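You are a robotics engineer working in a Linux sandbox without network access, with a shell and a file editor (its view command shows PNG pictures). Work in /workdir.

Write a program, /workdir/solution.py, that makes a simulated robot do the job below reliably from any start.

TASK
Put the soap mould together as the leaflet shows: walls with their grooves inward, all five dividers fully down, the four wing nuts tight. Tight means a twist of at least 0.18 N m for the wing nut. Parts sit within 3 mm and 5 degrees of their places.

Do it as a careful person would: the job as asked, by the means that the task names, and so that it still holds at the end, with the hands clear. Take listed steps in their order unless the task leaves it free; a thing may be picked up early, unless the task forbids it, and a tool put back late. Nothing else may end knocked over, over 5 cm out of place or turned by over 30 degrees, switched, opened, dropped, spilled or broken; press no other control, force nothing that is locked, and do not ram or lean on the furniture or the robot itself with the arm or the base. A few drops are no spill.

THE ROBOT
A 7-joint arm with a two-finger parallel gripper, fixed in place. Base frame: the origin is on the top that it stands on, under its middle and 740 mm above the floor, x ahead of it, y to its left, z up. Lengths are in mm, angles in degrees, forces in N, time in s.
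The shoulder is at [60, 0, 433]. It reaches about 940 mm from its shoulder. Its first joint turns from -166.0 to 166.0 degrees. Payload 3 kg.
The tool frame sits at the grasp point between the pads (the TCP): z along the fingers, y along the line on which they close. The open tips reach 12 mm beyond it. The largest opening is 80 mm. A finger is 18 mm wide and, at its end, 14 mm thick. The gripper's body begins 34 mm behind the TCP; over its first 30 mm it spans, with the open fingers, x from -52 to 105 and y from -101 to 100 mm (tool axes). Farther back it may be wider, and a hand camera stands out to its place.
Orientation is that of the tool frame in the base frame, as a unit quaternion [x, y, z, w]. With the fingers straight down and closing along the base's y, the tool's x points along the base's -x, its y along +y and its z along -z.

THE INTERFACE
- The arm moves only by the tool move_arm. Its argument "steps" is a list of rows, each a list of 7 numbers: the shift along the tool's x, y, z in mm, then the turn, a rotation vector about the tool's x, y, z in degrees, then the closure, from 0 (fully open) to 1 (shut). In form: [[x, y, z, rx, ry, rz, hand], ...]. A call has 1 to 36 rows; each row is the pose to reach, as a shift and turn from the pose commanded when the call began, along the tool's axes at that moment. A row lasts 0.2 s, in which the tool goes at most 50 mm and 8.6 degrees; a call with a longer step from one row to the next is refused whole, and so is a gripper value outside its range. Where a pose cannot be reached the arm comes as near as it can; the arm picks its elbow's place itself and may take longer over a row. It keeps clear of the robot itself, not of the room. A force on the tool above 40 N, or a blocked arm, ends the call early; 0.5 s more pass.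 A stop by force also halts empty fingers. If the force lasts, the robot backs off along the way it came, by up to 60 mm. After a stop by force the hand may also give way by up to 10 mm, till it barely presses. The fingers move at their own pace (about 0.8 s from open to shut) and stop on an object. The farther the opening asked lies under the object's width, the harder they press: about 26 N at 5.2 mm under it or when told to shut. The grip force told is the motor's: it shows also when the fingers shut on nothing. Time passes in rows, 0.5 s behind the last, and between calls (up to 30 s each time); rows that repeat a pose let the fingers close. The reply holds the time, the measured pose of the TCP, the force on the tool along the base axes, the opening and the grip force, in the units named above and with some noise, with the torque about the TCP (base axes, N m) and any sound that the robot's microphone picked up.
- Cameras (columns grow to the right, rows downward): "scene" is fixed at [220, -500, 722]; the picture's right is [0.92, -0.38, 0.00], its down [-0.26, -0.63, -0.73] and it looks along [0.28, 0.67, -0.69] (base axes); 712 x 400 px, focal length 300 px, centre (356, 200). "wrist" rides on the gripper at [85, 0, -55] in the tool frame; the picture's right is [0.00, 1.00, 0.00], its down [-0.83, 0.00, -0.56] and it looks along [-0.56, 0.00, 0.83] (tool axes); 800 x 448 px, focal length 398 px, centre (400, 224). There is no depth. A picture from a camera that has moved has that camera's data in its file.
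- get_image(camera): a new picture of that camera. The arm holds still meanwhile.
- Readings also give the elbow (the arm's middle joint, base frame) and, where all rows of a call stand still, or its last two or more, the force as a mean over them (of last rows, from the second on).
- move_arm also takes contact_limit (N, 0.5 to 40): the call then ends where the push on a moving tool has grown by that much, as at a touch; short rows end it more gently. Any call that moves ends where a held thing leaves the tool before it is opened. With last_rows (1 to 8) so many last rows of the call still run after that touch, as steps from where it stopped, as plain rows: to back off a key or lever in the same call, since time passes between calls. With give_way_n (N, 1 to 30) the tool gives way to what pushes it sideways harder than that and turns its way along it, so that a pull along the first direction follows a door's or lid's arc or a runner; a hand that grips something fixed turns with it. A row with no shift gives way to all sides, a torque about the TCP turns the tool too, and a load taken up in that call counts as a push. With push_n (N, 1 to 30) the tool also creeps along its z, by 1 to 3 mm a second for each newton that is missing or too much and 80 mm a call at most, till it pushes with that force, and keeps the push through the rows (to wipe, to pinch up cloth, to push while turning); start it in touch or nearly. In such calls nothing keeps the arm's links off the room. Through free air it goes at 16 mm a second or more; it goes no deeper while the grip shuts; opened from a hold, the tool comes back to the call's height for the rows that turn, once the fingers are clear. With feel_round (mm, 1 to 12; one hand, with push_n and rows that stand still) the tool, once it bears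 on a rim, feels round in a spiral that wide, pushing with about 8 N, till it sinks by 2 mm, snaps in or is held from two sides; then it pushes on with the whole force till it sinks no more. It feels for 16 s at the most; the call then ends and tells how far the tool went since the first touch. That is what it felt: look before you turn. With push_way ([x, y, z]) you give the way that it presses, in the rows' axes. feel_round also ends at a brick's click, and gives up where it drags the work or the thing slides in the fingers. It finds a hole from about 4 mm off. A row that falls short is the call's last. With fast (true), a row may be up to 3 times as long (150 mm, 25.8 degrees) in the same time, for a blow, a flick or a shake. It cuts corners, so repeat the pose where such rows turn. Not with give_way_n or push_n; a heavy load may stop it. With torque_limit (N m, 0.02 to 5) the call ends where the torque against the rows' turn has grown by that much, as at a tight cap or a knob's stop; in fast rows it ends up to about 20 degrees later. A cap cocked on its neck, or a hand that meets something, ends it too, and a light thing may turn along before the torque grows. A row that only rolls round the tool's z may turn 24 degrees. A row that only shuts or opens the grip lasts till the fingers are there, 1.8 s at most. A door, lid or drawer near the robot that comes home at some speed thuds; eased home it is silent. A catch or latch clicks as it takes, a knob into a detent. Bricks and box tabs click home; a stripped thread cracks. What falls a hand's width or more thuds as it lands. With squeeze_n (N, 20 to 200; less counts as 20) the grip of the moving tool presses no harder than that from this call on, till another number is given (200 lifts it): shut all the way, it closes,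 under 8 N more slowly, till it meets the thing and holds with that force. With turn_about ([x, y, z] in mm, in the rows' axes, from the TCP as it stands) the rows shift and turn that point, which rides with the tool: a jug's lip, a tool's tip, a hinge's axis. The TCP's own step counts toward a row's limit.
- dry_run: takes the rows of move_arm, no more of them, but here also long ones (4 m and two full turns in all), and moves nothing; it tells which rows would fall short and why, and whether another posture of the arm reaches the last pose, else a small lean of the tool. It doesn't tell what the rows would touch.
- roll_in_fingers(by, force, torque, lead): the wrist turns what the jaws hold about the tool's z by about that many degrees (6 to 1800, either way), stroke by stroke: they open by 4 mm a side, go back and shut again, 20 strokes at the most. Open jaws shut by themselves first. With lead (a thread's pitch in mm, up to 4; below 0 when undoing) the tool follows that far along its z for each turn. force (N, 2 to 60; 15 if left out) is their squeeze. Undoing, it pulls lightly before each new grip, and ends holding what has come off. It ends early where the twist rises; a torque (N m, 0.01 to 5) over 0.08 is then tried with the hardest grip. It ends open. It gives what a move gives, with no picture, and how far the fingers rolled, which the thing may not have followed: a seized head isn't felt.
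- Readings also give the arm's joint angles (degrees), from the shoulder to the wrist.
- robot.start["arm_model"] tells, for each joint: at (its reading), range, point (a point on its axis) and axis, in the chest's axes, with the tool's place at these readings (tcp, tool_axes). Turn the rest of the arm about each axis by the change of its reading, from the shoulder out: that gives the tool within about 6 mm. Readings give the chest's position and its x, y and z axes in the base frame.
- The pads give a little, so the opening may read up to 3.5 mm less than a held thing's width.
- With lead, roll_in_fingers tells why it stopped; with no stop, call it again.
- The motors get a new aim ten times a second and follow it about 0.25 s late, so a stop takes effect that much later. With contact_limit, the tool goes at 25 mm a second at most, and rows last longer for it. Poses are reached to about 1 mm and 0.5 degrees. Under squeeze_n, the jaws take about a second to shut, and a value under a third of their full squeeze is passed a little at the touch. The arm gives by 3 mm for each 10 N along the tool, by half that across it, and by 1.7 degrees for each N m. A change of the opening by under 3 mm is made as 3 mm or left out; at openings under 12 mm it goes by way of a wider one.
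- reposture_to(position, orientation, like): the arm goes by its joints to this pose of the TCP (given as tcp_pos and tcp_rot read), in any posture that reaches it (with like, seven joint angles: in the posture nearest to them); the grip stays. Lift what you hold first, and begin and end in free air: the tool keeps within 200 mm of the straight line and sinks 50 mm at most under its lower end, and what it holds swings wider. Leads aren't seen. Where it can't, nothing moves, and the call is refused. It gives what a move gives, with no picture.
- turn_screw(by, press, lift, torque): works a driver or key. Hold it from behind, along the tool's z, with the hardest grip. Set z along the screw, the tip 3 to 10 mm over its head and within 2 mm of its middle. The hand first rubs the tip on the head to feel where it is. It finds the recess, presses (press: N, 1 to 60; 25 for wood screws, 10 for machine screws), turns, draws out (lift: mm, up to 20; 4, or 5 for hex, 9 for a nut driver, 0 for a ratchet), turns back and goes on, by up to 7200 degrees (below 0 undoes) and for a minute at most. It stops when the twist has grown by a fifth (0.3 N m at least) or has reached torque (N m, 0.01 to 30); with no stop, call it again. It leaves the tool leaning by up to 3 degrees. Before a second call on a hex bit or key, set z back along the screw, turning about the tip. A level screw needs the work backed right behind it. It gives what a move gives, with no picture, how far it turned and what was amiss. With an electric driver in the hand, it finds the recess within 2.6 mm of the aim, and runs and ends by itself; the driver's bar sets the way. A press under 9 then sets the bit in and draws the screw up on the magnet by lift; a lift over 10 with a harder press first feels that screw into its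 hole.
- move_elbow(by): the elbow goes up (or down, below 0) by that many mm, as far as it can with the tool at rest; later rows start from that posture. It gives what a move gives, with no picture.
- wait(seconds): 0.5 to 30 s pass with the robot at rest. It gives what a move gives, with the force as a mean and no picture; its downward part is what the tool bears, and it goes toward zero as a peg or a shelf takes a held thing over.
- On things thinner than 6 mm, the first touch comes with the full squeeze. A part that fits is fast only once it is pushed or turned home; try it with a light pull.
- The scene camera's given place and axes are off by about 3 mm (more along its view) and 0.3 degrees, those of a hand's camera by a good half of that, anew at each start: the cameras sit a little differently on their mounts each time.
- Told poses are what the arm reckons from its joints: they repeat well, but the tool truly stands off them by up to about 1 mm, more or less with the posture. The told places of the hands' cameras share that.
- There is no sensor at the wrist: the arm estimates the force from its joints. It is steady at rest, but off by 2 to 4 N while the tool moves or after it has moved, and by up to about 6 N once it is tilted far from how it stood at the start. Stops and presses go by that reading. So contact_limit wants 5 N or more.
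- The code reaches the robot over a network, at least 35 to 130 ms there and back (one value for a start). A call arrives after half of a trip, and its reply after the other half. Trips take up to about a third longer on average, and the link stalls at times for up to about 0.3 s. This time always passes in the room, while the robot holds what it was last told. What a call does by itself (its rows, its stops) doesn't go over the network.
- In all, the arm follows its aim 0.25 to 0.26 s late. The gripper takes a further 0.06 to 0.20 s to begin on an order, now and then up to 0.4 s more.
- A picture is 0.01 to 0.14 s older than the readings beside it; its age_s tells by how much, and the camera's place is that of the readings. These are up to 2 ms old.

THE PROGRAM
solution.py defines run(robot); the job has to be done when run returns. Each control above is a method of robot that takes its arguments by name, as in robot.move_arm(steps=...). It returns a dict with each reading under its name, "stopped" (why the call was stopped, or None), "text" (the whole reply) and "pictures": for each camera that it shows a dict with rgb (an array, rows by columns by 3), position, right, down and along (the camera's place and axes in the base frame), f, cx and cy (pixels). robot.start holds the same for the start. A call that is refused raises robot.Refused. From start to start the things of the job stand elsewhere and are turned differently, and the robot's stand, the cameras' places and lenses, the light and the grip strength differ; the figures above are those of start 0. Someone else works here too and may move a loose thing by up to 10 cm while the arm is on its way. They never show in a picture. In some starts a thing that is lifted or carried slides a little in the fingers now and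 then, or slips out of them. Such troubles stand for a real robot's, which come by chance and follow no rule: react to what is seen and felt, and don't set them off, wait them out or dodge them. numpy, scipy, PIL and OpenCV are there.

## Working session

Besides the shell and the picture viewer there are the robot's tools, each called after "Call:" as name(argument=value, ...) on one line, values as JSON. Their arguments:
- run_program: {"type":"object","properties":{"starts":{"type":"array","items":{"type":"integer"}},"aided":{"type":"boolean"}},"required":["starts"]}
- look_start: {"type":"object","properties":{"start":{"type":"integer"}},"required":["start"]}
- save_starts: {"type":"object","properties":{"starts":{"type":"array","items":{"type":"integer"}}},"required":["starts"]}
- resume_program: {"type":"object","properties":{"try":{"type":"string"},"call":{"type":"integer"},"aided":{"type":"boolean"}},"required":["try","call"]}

Start 0 reads:
time: 0.0
tcp_pos: [514.7, 157.1, 308.3]
tcp_rot: [0.0, 1.0, 0.0, 0.0]
ft_force: [0.0, 0.0, 0.0]
torque: [0.0, 0.0, 0.0]
opening: 79.9
grip_force: 0.1
joint angles: [18.0, -0.8, 1.1, 139.6, 0.0, 41.2, 19.0]
elbow: [134.1, 25.9, 750.2]
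chest position: [-0.1, 0.1, 433.2]
chest axes: [[1.0, 0.0, 0.0], [0.0, 1.0, 0.0], [0.0, 0.0, 1.0]]
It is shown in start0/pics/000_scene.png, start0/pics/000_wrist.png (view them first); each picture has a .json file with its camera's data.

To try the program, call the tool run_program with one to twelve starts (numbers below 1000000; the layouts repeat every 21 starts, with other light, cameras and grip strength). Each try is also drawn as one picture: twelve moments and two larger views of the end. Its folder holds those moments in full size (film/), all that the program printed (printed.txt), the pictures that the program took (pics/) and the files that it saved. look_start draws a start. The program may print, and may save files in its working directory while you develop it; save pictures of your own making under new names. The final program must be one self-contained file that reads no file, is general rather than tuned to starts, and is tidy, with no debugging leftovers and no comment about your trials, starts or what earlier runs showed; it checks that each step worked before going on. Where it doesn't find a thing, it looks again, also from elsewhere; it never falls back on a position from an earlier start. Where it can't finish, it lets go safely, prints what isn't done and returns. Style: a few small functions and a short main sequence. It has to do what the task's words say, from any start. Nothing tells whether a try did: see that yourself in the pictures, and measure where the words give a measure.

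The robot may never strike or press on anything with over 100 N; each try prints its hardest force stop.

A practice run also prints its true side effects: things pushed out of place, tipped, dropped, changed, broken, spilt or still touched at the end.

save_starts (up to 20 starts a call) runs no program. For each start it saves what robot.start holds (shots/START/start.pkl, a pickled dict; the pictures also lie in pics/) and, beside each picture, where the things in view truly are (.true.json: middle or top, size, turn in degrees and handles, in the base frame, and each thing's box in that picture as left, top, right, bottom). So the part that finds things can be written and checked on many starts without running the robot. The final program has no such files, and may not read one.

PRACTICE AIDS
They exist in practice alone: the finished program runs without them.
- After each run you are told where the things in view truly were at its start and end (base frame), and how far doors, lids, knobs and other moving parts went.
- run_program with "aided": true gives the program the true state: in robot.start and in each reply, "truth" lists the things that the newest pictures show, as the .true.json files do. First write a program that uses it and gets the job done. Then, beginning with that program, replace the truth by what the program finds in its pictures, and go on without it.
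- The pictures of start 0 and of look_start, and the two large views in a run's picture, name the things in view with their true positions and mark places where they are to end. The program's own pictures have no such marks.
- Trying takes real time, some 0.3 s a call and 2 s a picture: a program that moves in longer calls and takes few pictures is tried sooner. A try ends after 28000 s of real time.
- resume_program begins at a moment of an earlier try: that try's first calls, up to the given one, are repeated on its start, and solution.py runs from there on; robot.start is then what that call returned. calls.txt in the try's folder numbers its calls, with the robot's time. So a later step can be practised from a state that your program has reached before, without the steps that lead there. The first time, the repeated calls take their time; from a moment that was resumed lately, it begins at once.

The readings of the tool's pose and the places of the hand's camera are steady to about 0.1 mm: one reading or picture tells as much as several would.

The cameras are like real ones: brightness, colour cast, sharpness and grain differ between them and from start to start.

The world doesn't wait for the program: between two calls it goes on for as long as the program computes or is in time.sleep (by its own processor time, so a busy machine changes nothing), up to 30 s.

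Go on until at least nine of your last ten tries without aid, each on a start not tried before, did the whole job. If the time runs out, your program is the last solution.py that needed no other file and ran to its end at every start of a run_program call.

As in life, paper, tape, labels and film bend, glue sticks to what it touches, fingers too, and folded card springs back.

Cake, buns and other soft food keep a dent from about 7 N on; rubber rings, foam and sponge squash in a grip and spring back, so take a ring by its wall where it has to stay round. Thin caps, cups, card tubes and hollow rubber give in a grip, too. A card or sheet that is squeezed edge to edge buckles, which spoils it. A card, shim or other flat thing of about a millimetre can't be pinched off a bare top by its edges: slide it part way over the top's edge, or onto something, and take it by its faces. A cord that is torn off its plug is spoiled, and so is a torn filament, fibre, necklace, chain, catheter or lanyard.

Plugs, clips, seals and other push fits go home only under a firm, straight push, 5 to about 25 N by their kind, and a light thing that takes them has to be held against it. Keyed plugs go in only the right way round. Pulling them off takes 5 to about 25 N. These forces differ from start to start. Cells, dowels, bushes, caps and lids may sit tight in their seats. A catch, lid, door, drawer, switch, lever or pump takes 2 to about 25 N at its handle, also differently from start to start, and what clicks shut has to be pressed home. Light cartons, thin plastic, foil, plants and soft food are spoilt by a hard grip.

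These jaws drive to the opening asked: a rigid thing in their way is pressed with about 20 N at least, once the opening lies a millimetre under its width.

```bash
cd /workdir; ls -laR . | head -50; cat start0/pics/*.json
```

```text
.:
total 16
drwxr-xr-x  4 agent agent 4096 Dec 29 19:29 .
drwxr-xr-x 22 root  root  4096 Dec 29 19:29 ..
drwxr-xr-x  2 agent agent 4096 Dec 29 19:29 pics
drwxr-xr-x  3 agent agent 4096 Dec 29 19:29 start0

./pics:
total 8
drwxr-xr-x 2 agent agent 4096 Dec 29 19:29 .
drwxr-xr-x 4 agent agent 4096 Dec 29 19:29 ..

./start0:
total 12
drwxr-xr-x 3 agent agent 4096 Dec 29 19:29 .
drwxr-xr-x 4 agent agent 4096 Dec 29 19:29 ..
drwxr-xr-x 2 agent agent 4096 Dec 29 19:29 pics

./start0/pics:
total 772
drwxr-xr-x 2 agent agent   4096 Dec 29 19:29 .
drwxr-xr-x 3 agent agent   4096 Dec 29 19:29 ..
-rw-r--r-- 1 agent agent    194 Jan  1  1970 000_scene.json
-rw-r--r-- 1 agent agent 417399 Jan  1  1970 000_scene.png
-rw-r--r-- 1 agent agent    194 Jan  1  1970 000_wrist.json
-rw-r--r-- 1 agent agent 356123 Jan  1  1970 000_wrist.png
{"position": [220.0, -500.0, 722.0], "right": [0.9233, -0.384, 0.0], "down": [-0.2634, -0.6333, -0.7277], "along": [0.2794, 0.672, -0.6858], "f": 299.7, "cx": 356.0, "cy": 200.0, "age_s": 0.059}{"position": [430.7, 156.3, 364.0], "right": [0.0011, 1.0, -0.0004], "down": [0.8274, -0.0007, 0.5617], "along": [0.5617, -0.0009, -0.8274], "f": 397.8, "cx": 400.0, "cy": 224.0, "age_s": 0.047}
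```

View /workdir/start0/pics/000_scene.png

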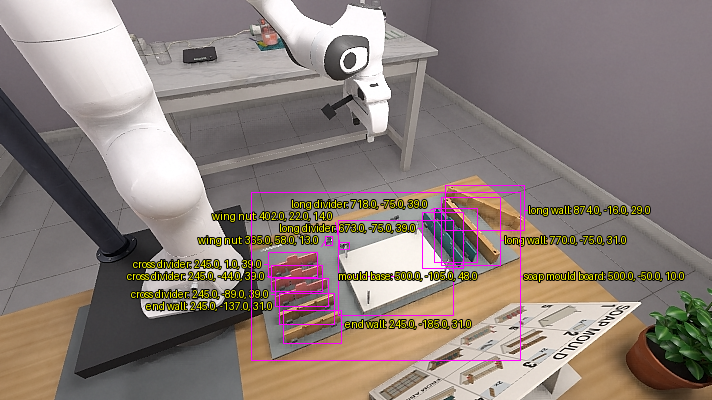

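View /workdir/start0/pics/000_wrist.png

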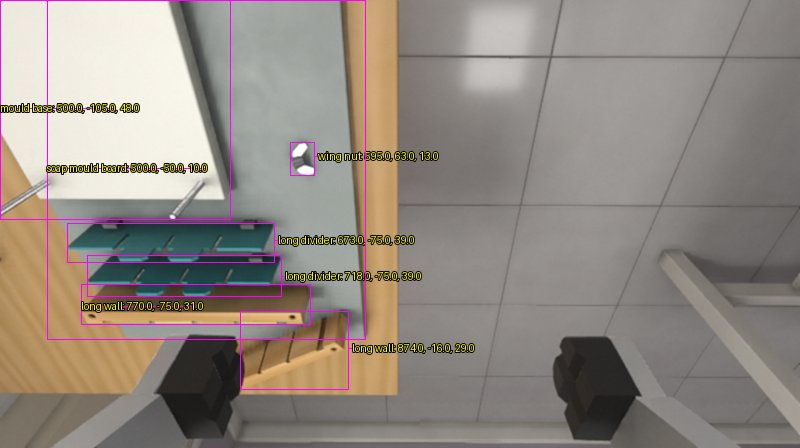

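Call:
save_starts(starts=[0,1,2,3,4,5,6,7,8,9,10,11,12,13,14,15,16,17,18,19])

```text
shots/0: start.pkl, pics/000_scene.true.json, pics/000_wrist.true.json
shots/1: start.pkl, pics/000_scene.true.json, pics/000_wrist.true.json
shots/2: start.pkl, pics/000_scene.true.json, pics/000_wrist.true.json
shots/3: start.pkl, pics/000_scene.true.json, pics/000_wrist.true.json
shots/4: start.pkl, pics/000_scene.true.json, pics/000_wrist.true.json
shots/5: start.pkl, pics/000_scene.true.json, pics/000_wrist.true.json
shots/6: start.pkl, pics/000_scene.true.json, pics/000_wrist.true.json
shots/7: start.pkl, pics/000_scene.true.json, pics/000_wrist.true.json
shots/8: start.pkl, pics/000_scene.true.json, pics/000_wrist.true.json
shots/9: start.pkl, pics/000_scene.true.json, pics/000_wrist.true.json
shots/10: start.pkl, pics/000_scene.true.json, pics/000_wrist.true.json
shots/11: start.pkl, pics/000_scene.true.json, pics/000_wrist.true.json
shots/12: start.pkl, pics/000_scene.true.json, pics/000_wrist.true.json
shots/13: start.pkl, pics/000_scene.true.json, pics/000_wrist.true.json
shots/14: start.pkl, pics/000_scene.true.json, pics/000_wrist.true.json
shots/15: start.pkl, pics/000_scene.true.json, pics/000_wrist.true.json
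shots/16: start.pkl, pics/000_scene.true.json, pics/000_wrist.true.json
shots/17: start.pkl, pics/000_scene.true.json, pics/000_wrist.true.json
shots/18: start.pkl, pics/000_scene.true.json, pics/000_wrist.true.json
shots/19: start.pkl, pics/000_scene.true.json, pics/000_wrist.true.json
```

Call:
look_start(start=1)

```text
time: 0.0
tcp_pos: [316.0, -358.5, 271.6]
tcp_rot: [0.001, 1.0, 0.0, 0.0]
ft_force: [0.0, 0.0, 0.0]
torque: [0.0, 0.0, 0.0]
opening: 80.1
grip_force: 0.1
joint angles: [-53.9, -2.2, -0.6, 148.5, 0.0, 33.7, -54.4]
elbow: [101.0, -57.0, 751.9]
chest position: [-0.1, -0.1, 433.1]
chest axes: [[1.0, 0.0004, 0.0], [-0.0004, 1.0, 0.0], [0.0, 0.0, 1.0]]
pictures: runs/002_start1/pics/000_scene.png, runs/002_start1/pics/000_wrist.png
```

```bash
cd /workdir; ls shots/0 shots/0/pics; cat shots/0/pics/000_scene.true.json; echo; python3 -c "
import pickle
d=pickle.load(open('shots/0/start.pkl','rb'))
for k,v in d.items():
    if k!='pictures': print(k,v)
"; nproc; free -g; python3 -V; pip list 2>/dev/null
```

```text
shots/0:
pics
start.pkl

shots/0/pics:
000_scene.json
000_scene.png
000_scene.true.json
000_wrist.json
000_wrist.png
000_wrist.true.json
{"time_s": 0.0, "things": [{"name": "long wall", "centre": [874.0, -16.0, 29.0], "size": [244.0, 18.0, 45.0], "yaw": 123.0, "tilt": 5, "foot_top_z": [0.0, 59.0], "box": [445, 185, 524, 230]}, {"name": "end wall", "centre": [245.0, -137.0, 31.0], "size": [132.0, 8.0, 45.0], "yaw": -180.0, "tilt": 0, "foot_top_z": [8.0, 53.0], "box": [279, 293, 334, 324]}, {"name": "long wall", "centre": [770.0, -75.0, 31.0], "size": [244.0, 18.0, 45.0], "yaw": -90.0, "tilt": 0, "foot_top_z": [8.0, 53.0], "box": [441, 197, 500, 265]}, {"name": "end wall", "centre": [245.0, -185.0, 31.0], "size": [132.0, 8.0, 45.0], "yaw": -180.0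, "tilt": 0, "foot_top_z": [8.0, 53.0], "box": [283, 310, 341, 343]}, {"name": "long divider", "centre": [718.0, -75.0, 39.0], "size": [194.0, 3.0, 61.0], "yaw": -90.0, "tilt": 0, "foot_top_z": [8.0, 69.0], "box": [434, 208, 477, 262]}, {"name": "long divider", "centre": [673.0, -75.0, 39.0], "size": [194.0, 3.0, 61.0], "yaw": -90.0, "tilt": 0, "foot_top_z": [8.0, 69.0], "box": [422, 212, 463, 268]}, {"name": "cross divider", "centre": [245.0, -89.0, 39.0], "size": [132.0, 3.0, 61.0], "yaw": 180.0, "tilt": 0, "foot_top_z": [8.0, 69.0], "box": [275, 278, 328, 306]}, {"name": "cross divider", "centre": [245.0, -44.0, 39.0], "size": [132.0, 3.0, 61.0], "yaw": -180.0, "tilt": 0, "foot_top_z": [8.0, 69.0], "box": [271, 265, 322, 291]}, {"name": "cross divider", "centre": [245.0, 1.0, 39.0], "size": [132.0, 3.0, 61.0], "yaw": -180.0, "tilt": 0, "foot_top_z": [8.0, 69.0], "box": [268, 252, 317, 277]}, {"name": "wing nut", "centre": [402.0, 22.0, 14.0], "size": [32.0, 14.0, 17.0], "yaw": 172.0, "tilt": 99, "foot_top_z": [5.0, 22.0], "box": [339, 242, 349, 249]}, {"name": "wing nut", "centre": [365.0, 58.0, 13.0], "size": [32.0, 14.0, 17.0], "yaw": -124.0, "tilt": 117, "foot_top_z": [3.0, 23.0], "box": [325, 236, 332, 245]}, {"name": "wing nut", "centre": [595.0, 63.0, 13.0], "size": [32.0, 14.0, 17.0], "yaw": -171.0, "tilt": 117, "foot_top_z": [3.0, 23.0]}, {"name": "soap mould board", "centre": [500.0, -50.0, 10.0], "size": [720.0, 320.0, 20.0], "yaw": -180.0, "tilt": 0, "foot_top_z": [0.0, 20.0], "box": [251, 192, 520, 360]}, {"name": "mould base", "centre": [500.0, -105.0, 48.0], "size": [262.0, 182.0, 79.0], "yaw": -180.0, "tilt": 0, "foot_top_z": [8.0, 87.0], "box": [338, 220, 453, 315]}]}
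stopped None
text time: 0.0
tcp_pos: [514.7, 157.1, 308.3]
tcp_rot: [0.0, 1.0, 0.0, 0.0]
ft_force: [0.0, 0.0, 0.0]
torque: [0.0, 0.0, 0.0]
opening: 79.9
grip_force: 0.1
joint angles: [18.0, -0.8, 1.1, 139.6, 0.0, 41.2, 19.0]
elbow: [134.1, 25.9, 750.2]
chest position: [-0.1, 0.1, 433.2]
chest axes: [[1.0, 0.0, 0.0], [0.0, 1.0, 0.0], [0.0, 0.0, 1.0]]
time 0.0
tcp_pos [514.7, 157.1, 308.3]
tcp_rot [0.0, 1.0, 0.0, 0.0]
ft_force [0.0, 0.0, 0.0]
torque [0.0, 0.0, 0.0]
opening 79.9
grip_force 0.1
joint angles [18.0, -0.8, 1.1, 139.6, 0.0, 41.2, 19.0]
elbow [134.1, 25.9, 750.2]
chest position [-0.1, 0.1, 433.2]
chest axes [[1.0, 0.0, 0.0], [0.0, 1.0, 0.0], [0.0, 0.0, 1.0]]
arm_model {'at': [18.0, -0.82, 1.05, 139.64, 0.0, 41.17, 19.04], 'range': [[-164.0, 164.0], [-99.0, 99.0], [-164.0, 164.0], [6.0, 174.0], [-164.0, 164.0], [-33.0, 179.0], [-209.0, 119.0]], 'point': [[60.0, 0.0, 0.0], [60.0, 0.0, 0.0], [55.7, -1.4, 316.0], [133.7, 25.5, 317.2], [431.4, 128.3, 82.5], [431.4, 128.3, 82.5], [514.6, 157.0, -24.5]], 'axis': [[0.0, 0.0, 1.0], [-0.309, 0.9511, 0.0], [-0.0136, -0.0044, 0.9999], [-0.3264, 0.9452, -0.0003], [0.6224, 0.2147, -0.7527], [-0.3264, 0.9452, -0.0002], [0.0002, -0.0002, -1.0]], 'slides': [False, False, False, False, False, False, False], 'tcp': [514.6, 157.0, -124.5], 'tool_axes': [[-1.0, -0.0001, -0.0002], [-0.0001, 1.0, -0.0002], [0.0002, -0.0002, -1.0]]}
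2
               total        used        free      shared  buff/cache   available
Mem:               3           0           3           0           0           3
Swap:              0           0           0
Python 3.13.15
```

View /workdir/runs/002_start1/pics/000_scene.png

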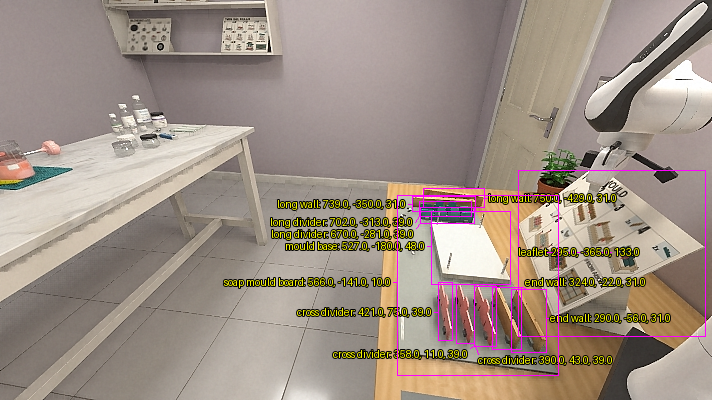

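View /workdir/runs/002_start1/pics/000_wrist.png

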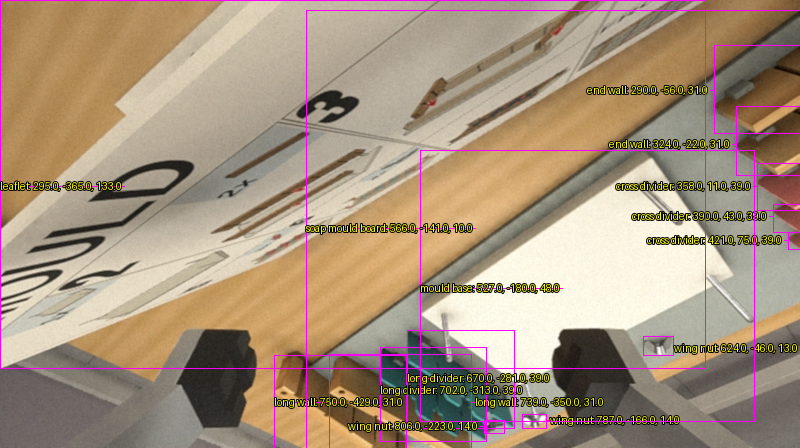

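```bash
cd /workdir; cat > summ.py <<'E'
import json,pickle,sys
for s in range(int(sys.argv[1]),int(sys.argv[2])):
    d=pickle.load(open(f'shots/{s}/start.pkl','rb'))
    T={}
    for c in ('scene','wrist'):
        for t in json.load(open(f'shots/{s}/pics/000_{c}.true.json'))['things']:
            T[(t['name'],tuple(t['centre']) if 'centre' in t else str(t))]=t
    print('==',s,d['tcp_pos'],d['tcp_rot'],'cam',d['pictures']['scene']['position'],d['pictures']['scene']['f'],d['pictures']['wrist']['f'],d['chest position'])
    for k in sorted(T):
        t=T[k]; print('   ',t['name'],t.get('centre'),t.get('size'),t.get('yaw'),t.get('tilt'),t.get('foot_top_z'), {a:b for a,b in t.items() if a not in('name','centre','size','yaw','tilt','foot_top_z','box')} or '')
E
python3 summ.py 0 8
python3 -c "
from PIL import Image
for k in range(4):
    im=Image.new('RGB',(712*2,400*3))
    for i in range(6):
        s=k*6+i
        if s<20: im.paste(Image.open(f'shots/{s}/pics/000_scene.png'),((i%2)*712,(i//2)*400))
    im.save(f'pics/sc{k}.png')
"
```

```text
== 0 [514.7, 157.1, 308.3] [0.0, 1.0, 0.0, 0.0] cam [ 220. -500.  722.] 299.7 397.8 [-0.1, 0.1, 433.2]
    cross divider [245.0, -89.0, 39.0] [132.0, 3.0, 61.0] 180.0 0 [8.0, 69.0] 
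    cross divider [245.0, -44.0, 39.0] [132.0, 3.0, 61.0] -180.0 0 [8.0, 69.0] 
    cross divider [245.0, 1.0, 39.0] [132.0, 3.0, 61.0] -180.0 0 [8.0, 69.0] 
    end wall [245.0, -185.0, 31.0] [132.0, 8.0, 45.0] -180.0 0 [8.0, 53.0] 
    end wall [245.0, -137.0, 31.0] [132.0, 8.0, 45.0] -180.0 0 [8.0, 53.0] 
    long divider [673.0, -75.0, 39.0] [194.0, 3.0, 61.0] -90.0 0 [8.0, 69.0] 
    long divider [718.0, -75.0, 39.0] [194.0, 3.0, 61.0] -90.0 0 [8.0, 69.0] 
    long wall [770.0, -75.0, 31.0] [244.0, 18.0, 45.0] -90.0 0 [8.0, 53.0] 
    long wall [874.0, -16.0, 29.0] [244.0, 18.0, 45.0] 123.0 5 [0.0, 59.0] 
    mould base [500.0, -105.0, 48.0] [262.0, 182.0, 79.0] -180.0 0 [8.0, 87.0] 
    soap mould board [500.0, -50.0, 10.0] [720.0, 320.0, 20.0] -180.0 0 [0.0, 20.0] 
    wing nut [365.0, 58.0, 13.0] [32.0, 14.0, 17.0] -124.0 117 [3.0, 23.0] 
    wing nut [402.0, 22.0, 14.0] [32.0, 14.0, 17.0] 172.0 99 [5.0, 22.0] 
    wing nut [595.0, 63.0, 13.0] [32.0, 14.0, 17.0] -171.0 117 [3.0, 23.0] 
== 1 [316.0, -358.5, 271.6] [0.001, 1.0, 0.0, 0.0] cam [220.  500.  562.1] 258.3 397.8 [-0.1, -0.1, 433.1]
    cross divider [358.0, 11.0, 39.0] [132.0, 3.0, 61.0] 135.0 0 [8.0, 69.0] 
    cross divider [390.0, 43.0, 39.0] [132.0, 3.0, 61.0] 135.0 0 [8.0, 69.0] 
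    cross divider [421.0, 75.0, 39.0] [132.0, 3.0, 61.0] 135.0 0 [8.0, 69.0] 
    end wall [290.0, -56.0, 31.0] [132.0, 8.0, 45.0] 135.0 0 [8.0, 53.0] 
    end wall [324.0, -22.0, 31.0] [132.0, 8.0, 45.0] 135.0 0 [8.0, 53.0] 
    leaflet [295.0, -365.0, 133.0] [420.0, 193.0, 265.0] 124.0 0 [0.0, 265.0] 
    long divider [670.0, -281.0, 39.0] [194.0, 3.0, 61.0] -135.0 0 [8.0, 69.0] 
    long divider [702.0, -313.0, 39.0] [194.0, 3.0, 61.0] -135.0 0 [8.0, 69.0] 
    long wall [739.0, -350.0, 31.0] [244.0, 18.0, 45.0] -135.0 0 [8.0, 53.0] 
    long wall [750.0, -429.0, 31.0] [244.0, 18.0, 45.0] 36.0 0 [8.0, 53.0] 
    mould base [527.0, -180.0, 48.0] [262.0, 182.0, 79.0] 135.0 0 [8.0, 87.0] 
    soap mould board [566.0, -141.0, 10.0] [720.0, 320.0, 20.0] 135.0 0 [0.0, 20.0] 
    wing nut [624.0, -46.0, 13.0] [32.0, 14.0, 17.0] -74.0 117 [3.0, 23.0] 
    wing nut [787.0, -166.0, 14.0] [32.0, 14.0, 17.0] -76.0 99 [5.0, 22.0] 
    wing nut [806.0, -223.0, 14.0] [32.0, 14.0, 17.0] 138.0 99 [5.0, 22.0] 
== 2 [447.3, 138.8, 297.5] [0.0, 1.0, 0.0, 0.0] cam [ 220. -500.  722.] 225.5 397.8 [0.3, -0.1, 432.9]
    cross divider [245.0, -89.0, 39.0] [132.0, 3.0, 61.0] 180.0 0 [8.0, 69.0] 
    cross divider [245.0, -44.0, 39.0] [132.0, 3.0, 61.0] 180.0 0 [8.0, 69.0] 
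    cross divider [245.0, 1.0, 39.0] [132.0, 3.0, 61.0] 180.0 0 [8.0, 69.0] 
    end wall [245.0, -185.0, 31.0] [132.0, 8.0, 45.0] 180.0 0 [8.0, 53.0] 
    end wall [245.0, -137.0, 31.0] [132.0, 8.0, 45.0] 180.0 0 [8.0, 53.0] 
    long divider [673.0, -75.0, 39.0] [194.0, 3.0, 61.0] -90.0 0 [8.0, 69.0] 
    long divider [718.0, -75.0, 39.0] [194.0, 3.0, 61.0] -90.0 0 [8.0, 69.0] 
    long wall [776.0, -34.0, 31.0] [244.0, 18.0, 45.0] -83.0 0 [8.0, 53.0] 
    long wall [900.0, 5.0, 13.0] [244.0, 18.0, 45.0] 79.0 95 [0.0, 27.0] 
    mould base [500.0, -105.0, 48.0] [262.0, 182.0, 79.0] 180.0 0 [8.0, 87.0] 
    soap mould board [500.0, -50.0, 10.0] [720.0, 320.0, 20.0] 180.0 0 [0.0, 20.0] 
    wing nut [439.0, 34.0, 13.0] [32.0, 14.0, 17.0] -115.0 117 [3.0, 23.0] 
    wing nut [510.0, 75.0, 14.0] [32.0, 14.0, 17.0] 83.0 99 [3.0, 25.0] 
    wing nut [640.0, 77.0, 13.0] [32.0, 14.0, 17.0] 102.0 117 [3.0, 23.0] 
    wing nut [707.0, 71.0, 13.0] [32.0, 14.0, 17.0] -121.0 117 [3.0, 23.0] 
== 3 [493.1, -189.8, 301.3] [0.0, 1.0, 0.0, 0.0] cam [220.  500.  562.1] 291.3 397.8 [0.1, -0.1, 433.2]
    cross divider [322.0, -24.0, 39.0] [132.0, 3.0, 61.0] 135.0 0 [8.0, 69.0] 
    cross divider [354.0, 8.0, 39.0] [132.0, 3.0, 61.0] 135.0 0 [8.0, 69.0] 
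    cross divider [386.0, 40.0, 39.0] [132.0, 3.0, 61.0] 135.0 0 [8.0, 69.0] 
    end wall [255.0, -92.0, 31.0] [132.0, 8.0, 45.0] 135.0 0 [8.0, 53.0] 
    end wall [289.0, -58.0, 31.0] [132.0, 8.0, 45.0] 135.0 0 [8.0, 53.0] 
    leaflet [277.0, -438.0, 133.0] [420.0, 193.0, 265.0] 126.0 0 [0.0, 265.0] 
    long divider [635.0, -317.0, 39.0] [194.0, 3.0, 61.0] -135.0 0 [8.0, 69.0] 
    long divider [667.0, -348.0, 39.0] [194.0, 3.0, 61.0] -135.0 0 [8.0, 69.0] 
    long wall [636.0, -442.0, 31.0] [244.0, 18.0, 45.0] -135.0 0 [8.0, 53.0] 
    long wall [789.0, -449.0, 29.0] [244.0, 18.0, 45.0] 83.0 5 [0.0, 59.0] 
    mould base [492.0, -215.0, 48.0] [262.0, 182.0, 79.0] 135.0 0 [8.0, 87.0] 
    soap mould board [530.0, -177.0, 10.0] [720.0, 320.0, 20.0] 135.0 0 [0.0, 20.0] 
    wing nut [504.0, -70.0, 13.0] [32.0, 14.0, 17.0] -42.0 117 [3.0, 23.0] 
    wing nut [702.0, -210.0, 14.0] [32.0, 14.0, 17.0] 179.0 99 [5.0, 22.0] 
    wing nut [718.0, -118.0, 6.0] [32.0, 14.0, 17.0] 28.0 93 [-5.0, 18.0] 
    wing nut [769.0, -282.0, 13.0] [32.0, 14.0, 17.0] -119.0 117 [3.0, 23.0] 
== 4 [236.8, 423.5, 260.3] [0.0, 1.0, 0.0, 0.0] cam [400. 500. 562.] 232.3 397.8 [0.1, 0.0, 432.9]
    cross divider [243.0, 174.0, 39.0] [132.0, 3.0, 61.0] -135.0 0 [8.0, 69.0] 
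    cross divider [275.0, 142.0, 39.0] [132.0, 3.0, 61.0] -135.0 0 [8.0, 69.0] 
    cross divider [307.0, 110.0, 39.0] [132.0, 3.0, 61.0] -135.0 0 [8.0, 69.0] 
    end wall [341.0, 76.0, 31.0] [132.0, 8.0, 45.0] -135.0 0 [8.0, 53.0] 
    end wall [375.0, 42.0, 31.0] [132.0, 8.0, 45.0] -135.0 0 [8.0, 53.0] 
    long divider [600.0, 423.0, 39.0] [194.0, 3.0, 61.0] -45.0 0 [8.0, 69.0] 
    long divider [632.0, 455.0, 39.0] [194.0, 3.0, 61.0] -45.0 0 [8.0, 69.0] 
    long wall [668.0, 491.0, 31.0] [244.0, 18.0, 45.0] -45.0 0 [8.0, 53.0] 
    long wall [699.0, 568.0, 31.0] [244.0, 18.0, 45.0] -23.0 0 [8.0, 53.0] 
    mould base [499.0, 279.0, 48.0] [262.0, 182.0, 79.0] -135.0 0 [8.0, 87.0] 
    soap mould board [460.0, 318.0, 10.0] [720.0, 320.0, 20.0] -135.0 0 [0.0, 20.0] 
    wing nut [332.0, 300.0, 13.0] [32.0, 14.0, 17.0] 60.0 117 [3.0, 23.0] 
    wing nut [373.0, 421.0, 13.0] [32.0, 14.0, 17.0] 17.0 117 [3.0, 23.0] 
    wing nut [424.0, 451.0, 14.0] [32.0, 14.0, 17.0] -58.0 99 [5.0, 22.0] 
    wing nut [518.0, 552.0, 14.0] [32.0, 14.0, 17.0] 110.0 99 [5.0, 22.0] 
== 5 [483.8, 281.4, 278.2] [0.0, 1.0, 0.0, 0.0] cam [400.  650.  562.1] 272.3 397.8 [0.1, -0.1, 433.0]
    cross divider [295.0, -39.0, 39.0] [132.0, 3.0, 61.0] 180.0 0 [8.0, 69.0] 
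    cross divider [295.0, 6.0, 39.0] [132.0, 3.0, 61.0] -180.0 0 [8.0, 69.0] 
    cross divider [295.0, 51.0, 39.0] [132.0, 3.0, 61.0] -180.0 0 [8.0, 69.0] 
    end wall [295.0, -135.0, 31.0] [132.0, 8.0, 45.0] 180.0 0 [8.0, 53.0] 
    end wall [295.0, -87.0, 31.0] [132.0, 8.0, 45.0] 180.0 0 [8.0, 53.0] 
    long divider [723.0, -25.0, 39.0] [194.0, 3.0, 61.0] -90.0 0 [8.0, 69.0] 
    long divider [768.0, -25.0, 39.0] [194.0, 3.0, 61.0] -90.0 0 [8.0, 69.0] 
    long wall [820.0, -25.0, 31.0] [244.0, 18.0, 45.0] -90.0 0 [8.0, 53.0] 
    long wall [909.0, -79.0, 31.0] [244.0, 18.0, 45.0] 71.0 0 [8.0, 53.0] 
    mould base [550.0, -55.0, 48.0] [262.0, 182.0, 79.0] 180.0 0 [8.0, 87.0] 
    soap mould board [550.0, 0.0, 10.0] [720.0, 320.0, 20.0] -180.0 0 [0.0, 20.0] 
    wing nut [419.0, 103.0, 13.0] [32.0, 14.0, 17.0] -52.0 117 [3.0, 23.0] 
    wing nut [555.0, 110.0, 13.0] [32.0, 14.0, 17.0] 92.0 117 [3.0, 23.0] 
    wing nut [652.0, 108.0, 14.0] [32.0, 14.0, 17.0] 75.0 99 [5.0, 22.0] 
    wing nut [714.0, 139.0, 14.0] [32.0, 14.0, 17.0] 131.0 99 [5.0, 22.0] 
== 6 [362.9, 354.1, 356.5] [0.0, 1.0, 0.0, 0.0] cam [ 50.  500.  562.1] 312.1 397.8 [0.0, 0.0, 433.1]
    cross divider [295.0, -39.0, 39.0] [132.0, 3.0, 61.0] 180.0 0 [8.0, 69.0] 
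    cross divider [295.0, 6.0, 39.0] [132.0, 3.0, 61.0] -180.0 0 [8.0, 69.0] 
    cross divider [295.0, 51.0, 39.0] [132.0, 3.0, 61.0] -180.0 0 [8.0, 69.0] 
    end wall [295.0, -135.0, 31.0] [132.0, 8.0, 45.0] 180.0 0 [8.0, 53.0] 
    end wall [295.0, -87.0, 31.0] [132.0, 8.0, 45.0] 180.0 0 [8.0, 53.0] 
    long divider [723.0, -25.0, 39.0] [194.0, 3.0, 61.0] -90.0 0 [8.0, 69.0] 
    long divider [768.0, -25.0, 39.0] [194.0, 3.0, 61.0] -90.0 0 [8.0, 69.0] 
    long wall [820.0, -25.0, 31.0] [244.0, 18.0, 45.0] -90.0 0 [8.0, 53.0] 
    long wall [909.0, -41.0, 31.0] [244.0, 18.0, 45.0] -73.0 0 [8.0, 53.0] 
    wing nut [428.0, 126.0, 13.0] [32.0, 14.0, 17.0] -48.0 117 [3.0, 23.0] 
    wing nut [518.0, 176.0, 6.0] [32.0, 14.0, 17.0] 178.0 99 [-5.0, 17.0] 
    wing nut [528.0, 66.0, 13.0] [32.0, 14.0, 17.0] 36.0 117 [3.0, 23.0] 
    wing nut [651.0, 134.0, 14.0] [32.0, 14.0, 17.0] -56.0 99 [5.0, 22.0] 
== 7 [175.0, 368.8, 317.9] [0.0, 1.0, 0.0, 0.0] cam [400.  650.  561.5] 276.9 397.8 [-0.1, 0.0, 433.0]
    cross divider [295.0, 211.0, 39.0] [132.0, 3.0, 61.0] 180.0 0 [8.0, 69.0] 
    cross divider [295.0, 256.0, 39.0] [132.0, 3.0, 61.0] -180.0 0 [8.0, 69.0] 
    cross divider [295.0, 301.0, 39.0] [132.0, 3.0, 61.0] -180.0 0 [8.0, 69.0] 
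    end wall [295.0, 115.0, 31.0] [132.0, 8.0, 45.0] -180.0 0 [8.0, 53.0] 
    end wall [295.0, 163.0, 31.0] [132.0, 8.0, 45.0] -180.0 0 [8.0, 53.0] 
    long divider [723.0, 225.0, 39.0] [194.0, 3.0, 61.0] -90.0 0 [8.0, 69.0] 
    long divider [768.0, 225.0, 39.0] [194.0, 3.0, 61.0] -90.0 0 [8.0, 69.0] 
    long wall [820.0, 225.0, 31.0] [244.0, 18.0, 45.0] -90.0 0 [8.0, 53.0] 
    long wall [875.0, 225.0, 31.0] [244.0, 18.0, 45.0] -90.0 0 [8.0, 53.0] 
    wing nut [483.0, 388.0, 14.0] [32.0, 14.0, 17.0] 18.0 99 [5.0, 22.0] 
    wing nut [549.0, 398.0, 13.0] [32.0, 14.0, 17.0] 80.0 117 [3.0, 23.0] 
    wing nut [566.0, 339.0, 14.0] [32.0, 14.0, 17.0] 104.0 99 [5.0, 22.0] 
    wing nut [582.0, 407.0, 12.0] [32.0, 14.0, 17.0] -115.0 142 [-4.0, 28.0] 
```

View /workdir/pics/sc0.png

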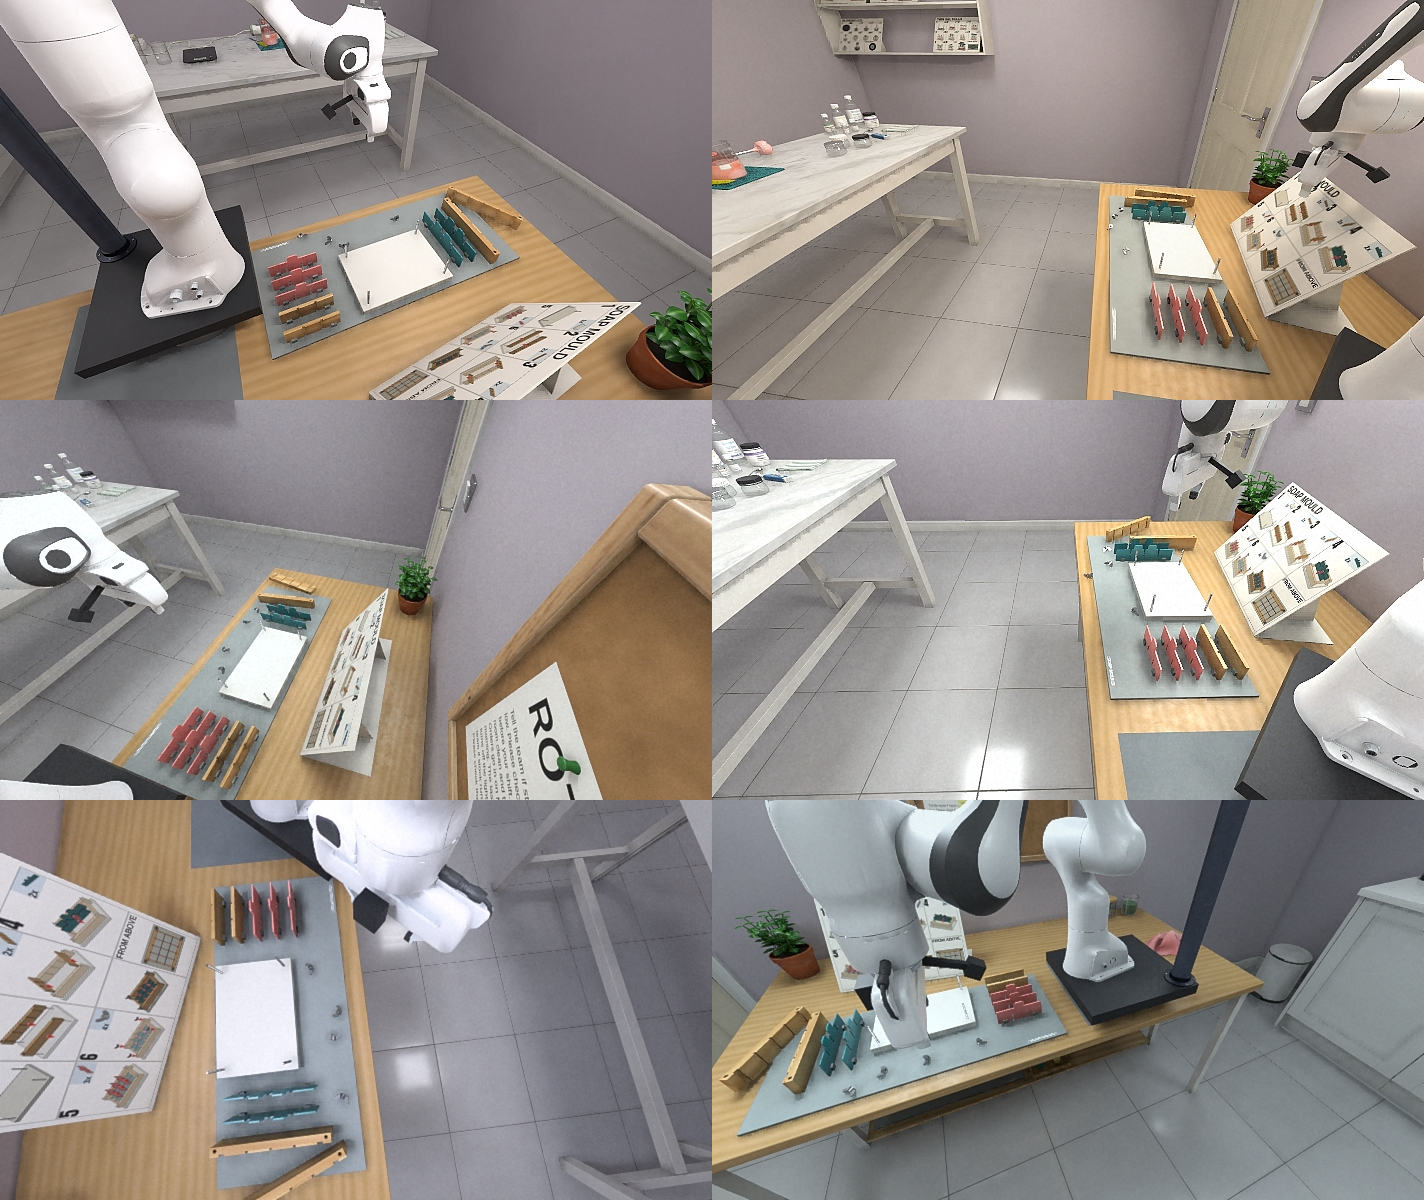

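Call:
save_starts(starts=[20,21,22,23,24,25,26,27,28,29,30,31,32,33,34,35,36,37,38,39])

```text
shots/20: start.pkl, pics/000_scene.true.json, pics/000_wrist.true.json
shots/21: start.pkl, pics/000_scene.true.json, pics/000_wrist.true.json
shots/22: start.pkl, pics/000_scene.true.json, pics/000_wrist.true.json
shots/23: start.pkl, pics/000_scene.true.json, pics/000_wrist.true.json
shots/24: start.pkl, pics/000_scene.true.json, pics/000_wrist.true.json
shots/25: start.pkl, pics/000_scene.true.json, pics/000_wrist.true.json
shots/26: start.pkl, pics/000_scene.true.json, pics/000_wrist.true.json
start 27: the simulator could not run this start; take another
shots/28: start.pkl, pics/000_scene.true.json, pics/000_wrist.true.json
shots/29: start.pkl, pics/000_scene.true.json, pics/000_wrist.true.json
shots/30: start.pkl, pics/000_scene.true.json, pics/000_wrist.true.json
shots/31: start.pkl, pics/000_scene.true.json, pics/000_wrist.true.json
shots/32: start.pkl, pics/000_scene.true.json, pics/000_wrist.true.json
shots/33: start.pkl, pics/000_scene.true.json, pics/000_wrist.true.json
shots/34: start.pkl, pics/000_scene.true.json, pics/000_wrist.true.json
shots/35: start.pkl, pics/000_scene.true.json, pics/000_wrist.true.json
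shots/36: start.pkl, pics/000_scene.true.json, pics/000_wrist.true.json
shots/37: start.pkl, pics/000_scene.true.json, pics/000_wrist.true.json
shots/38: start.pkl, pics/000_scene.true.json, pics/000_wrist.true.json
shots/39: start.pkl, pics/000_scene.true.json, pics/000_wrist.true.json
```

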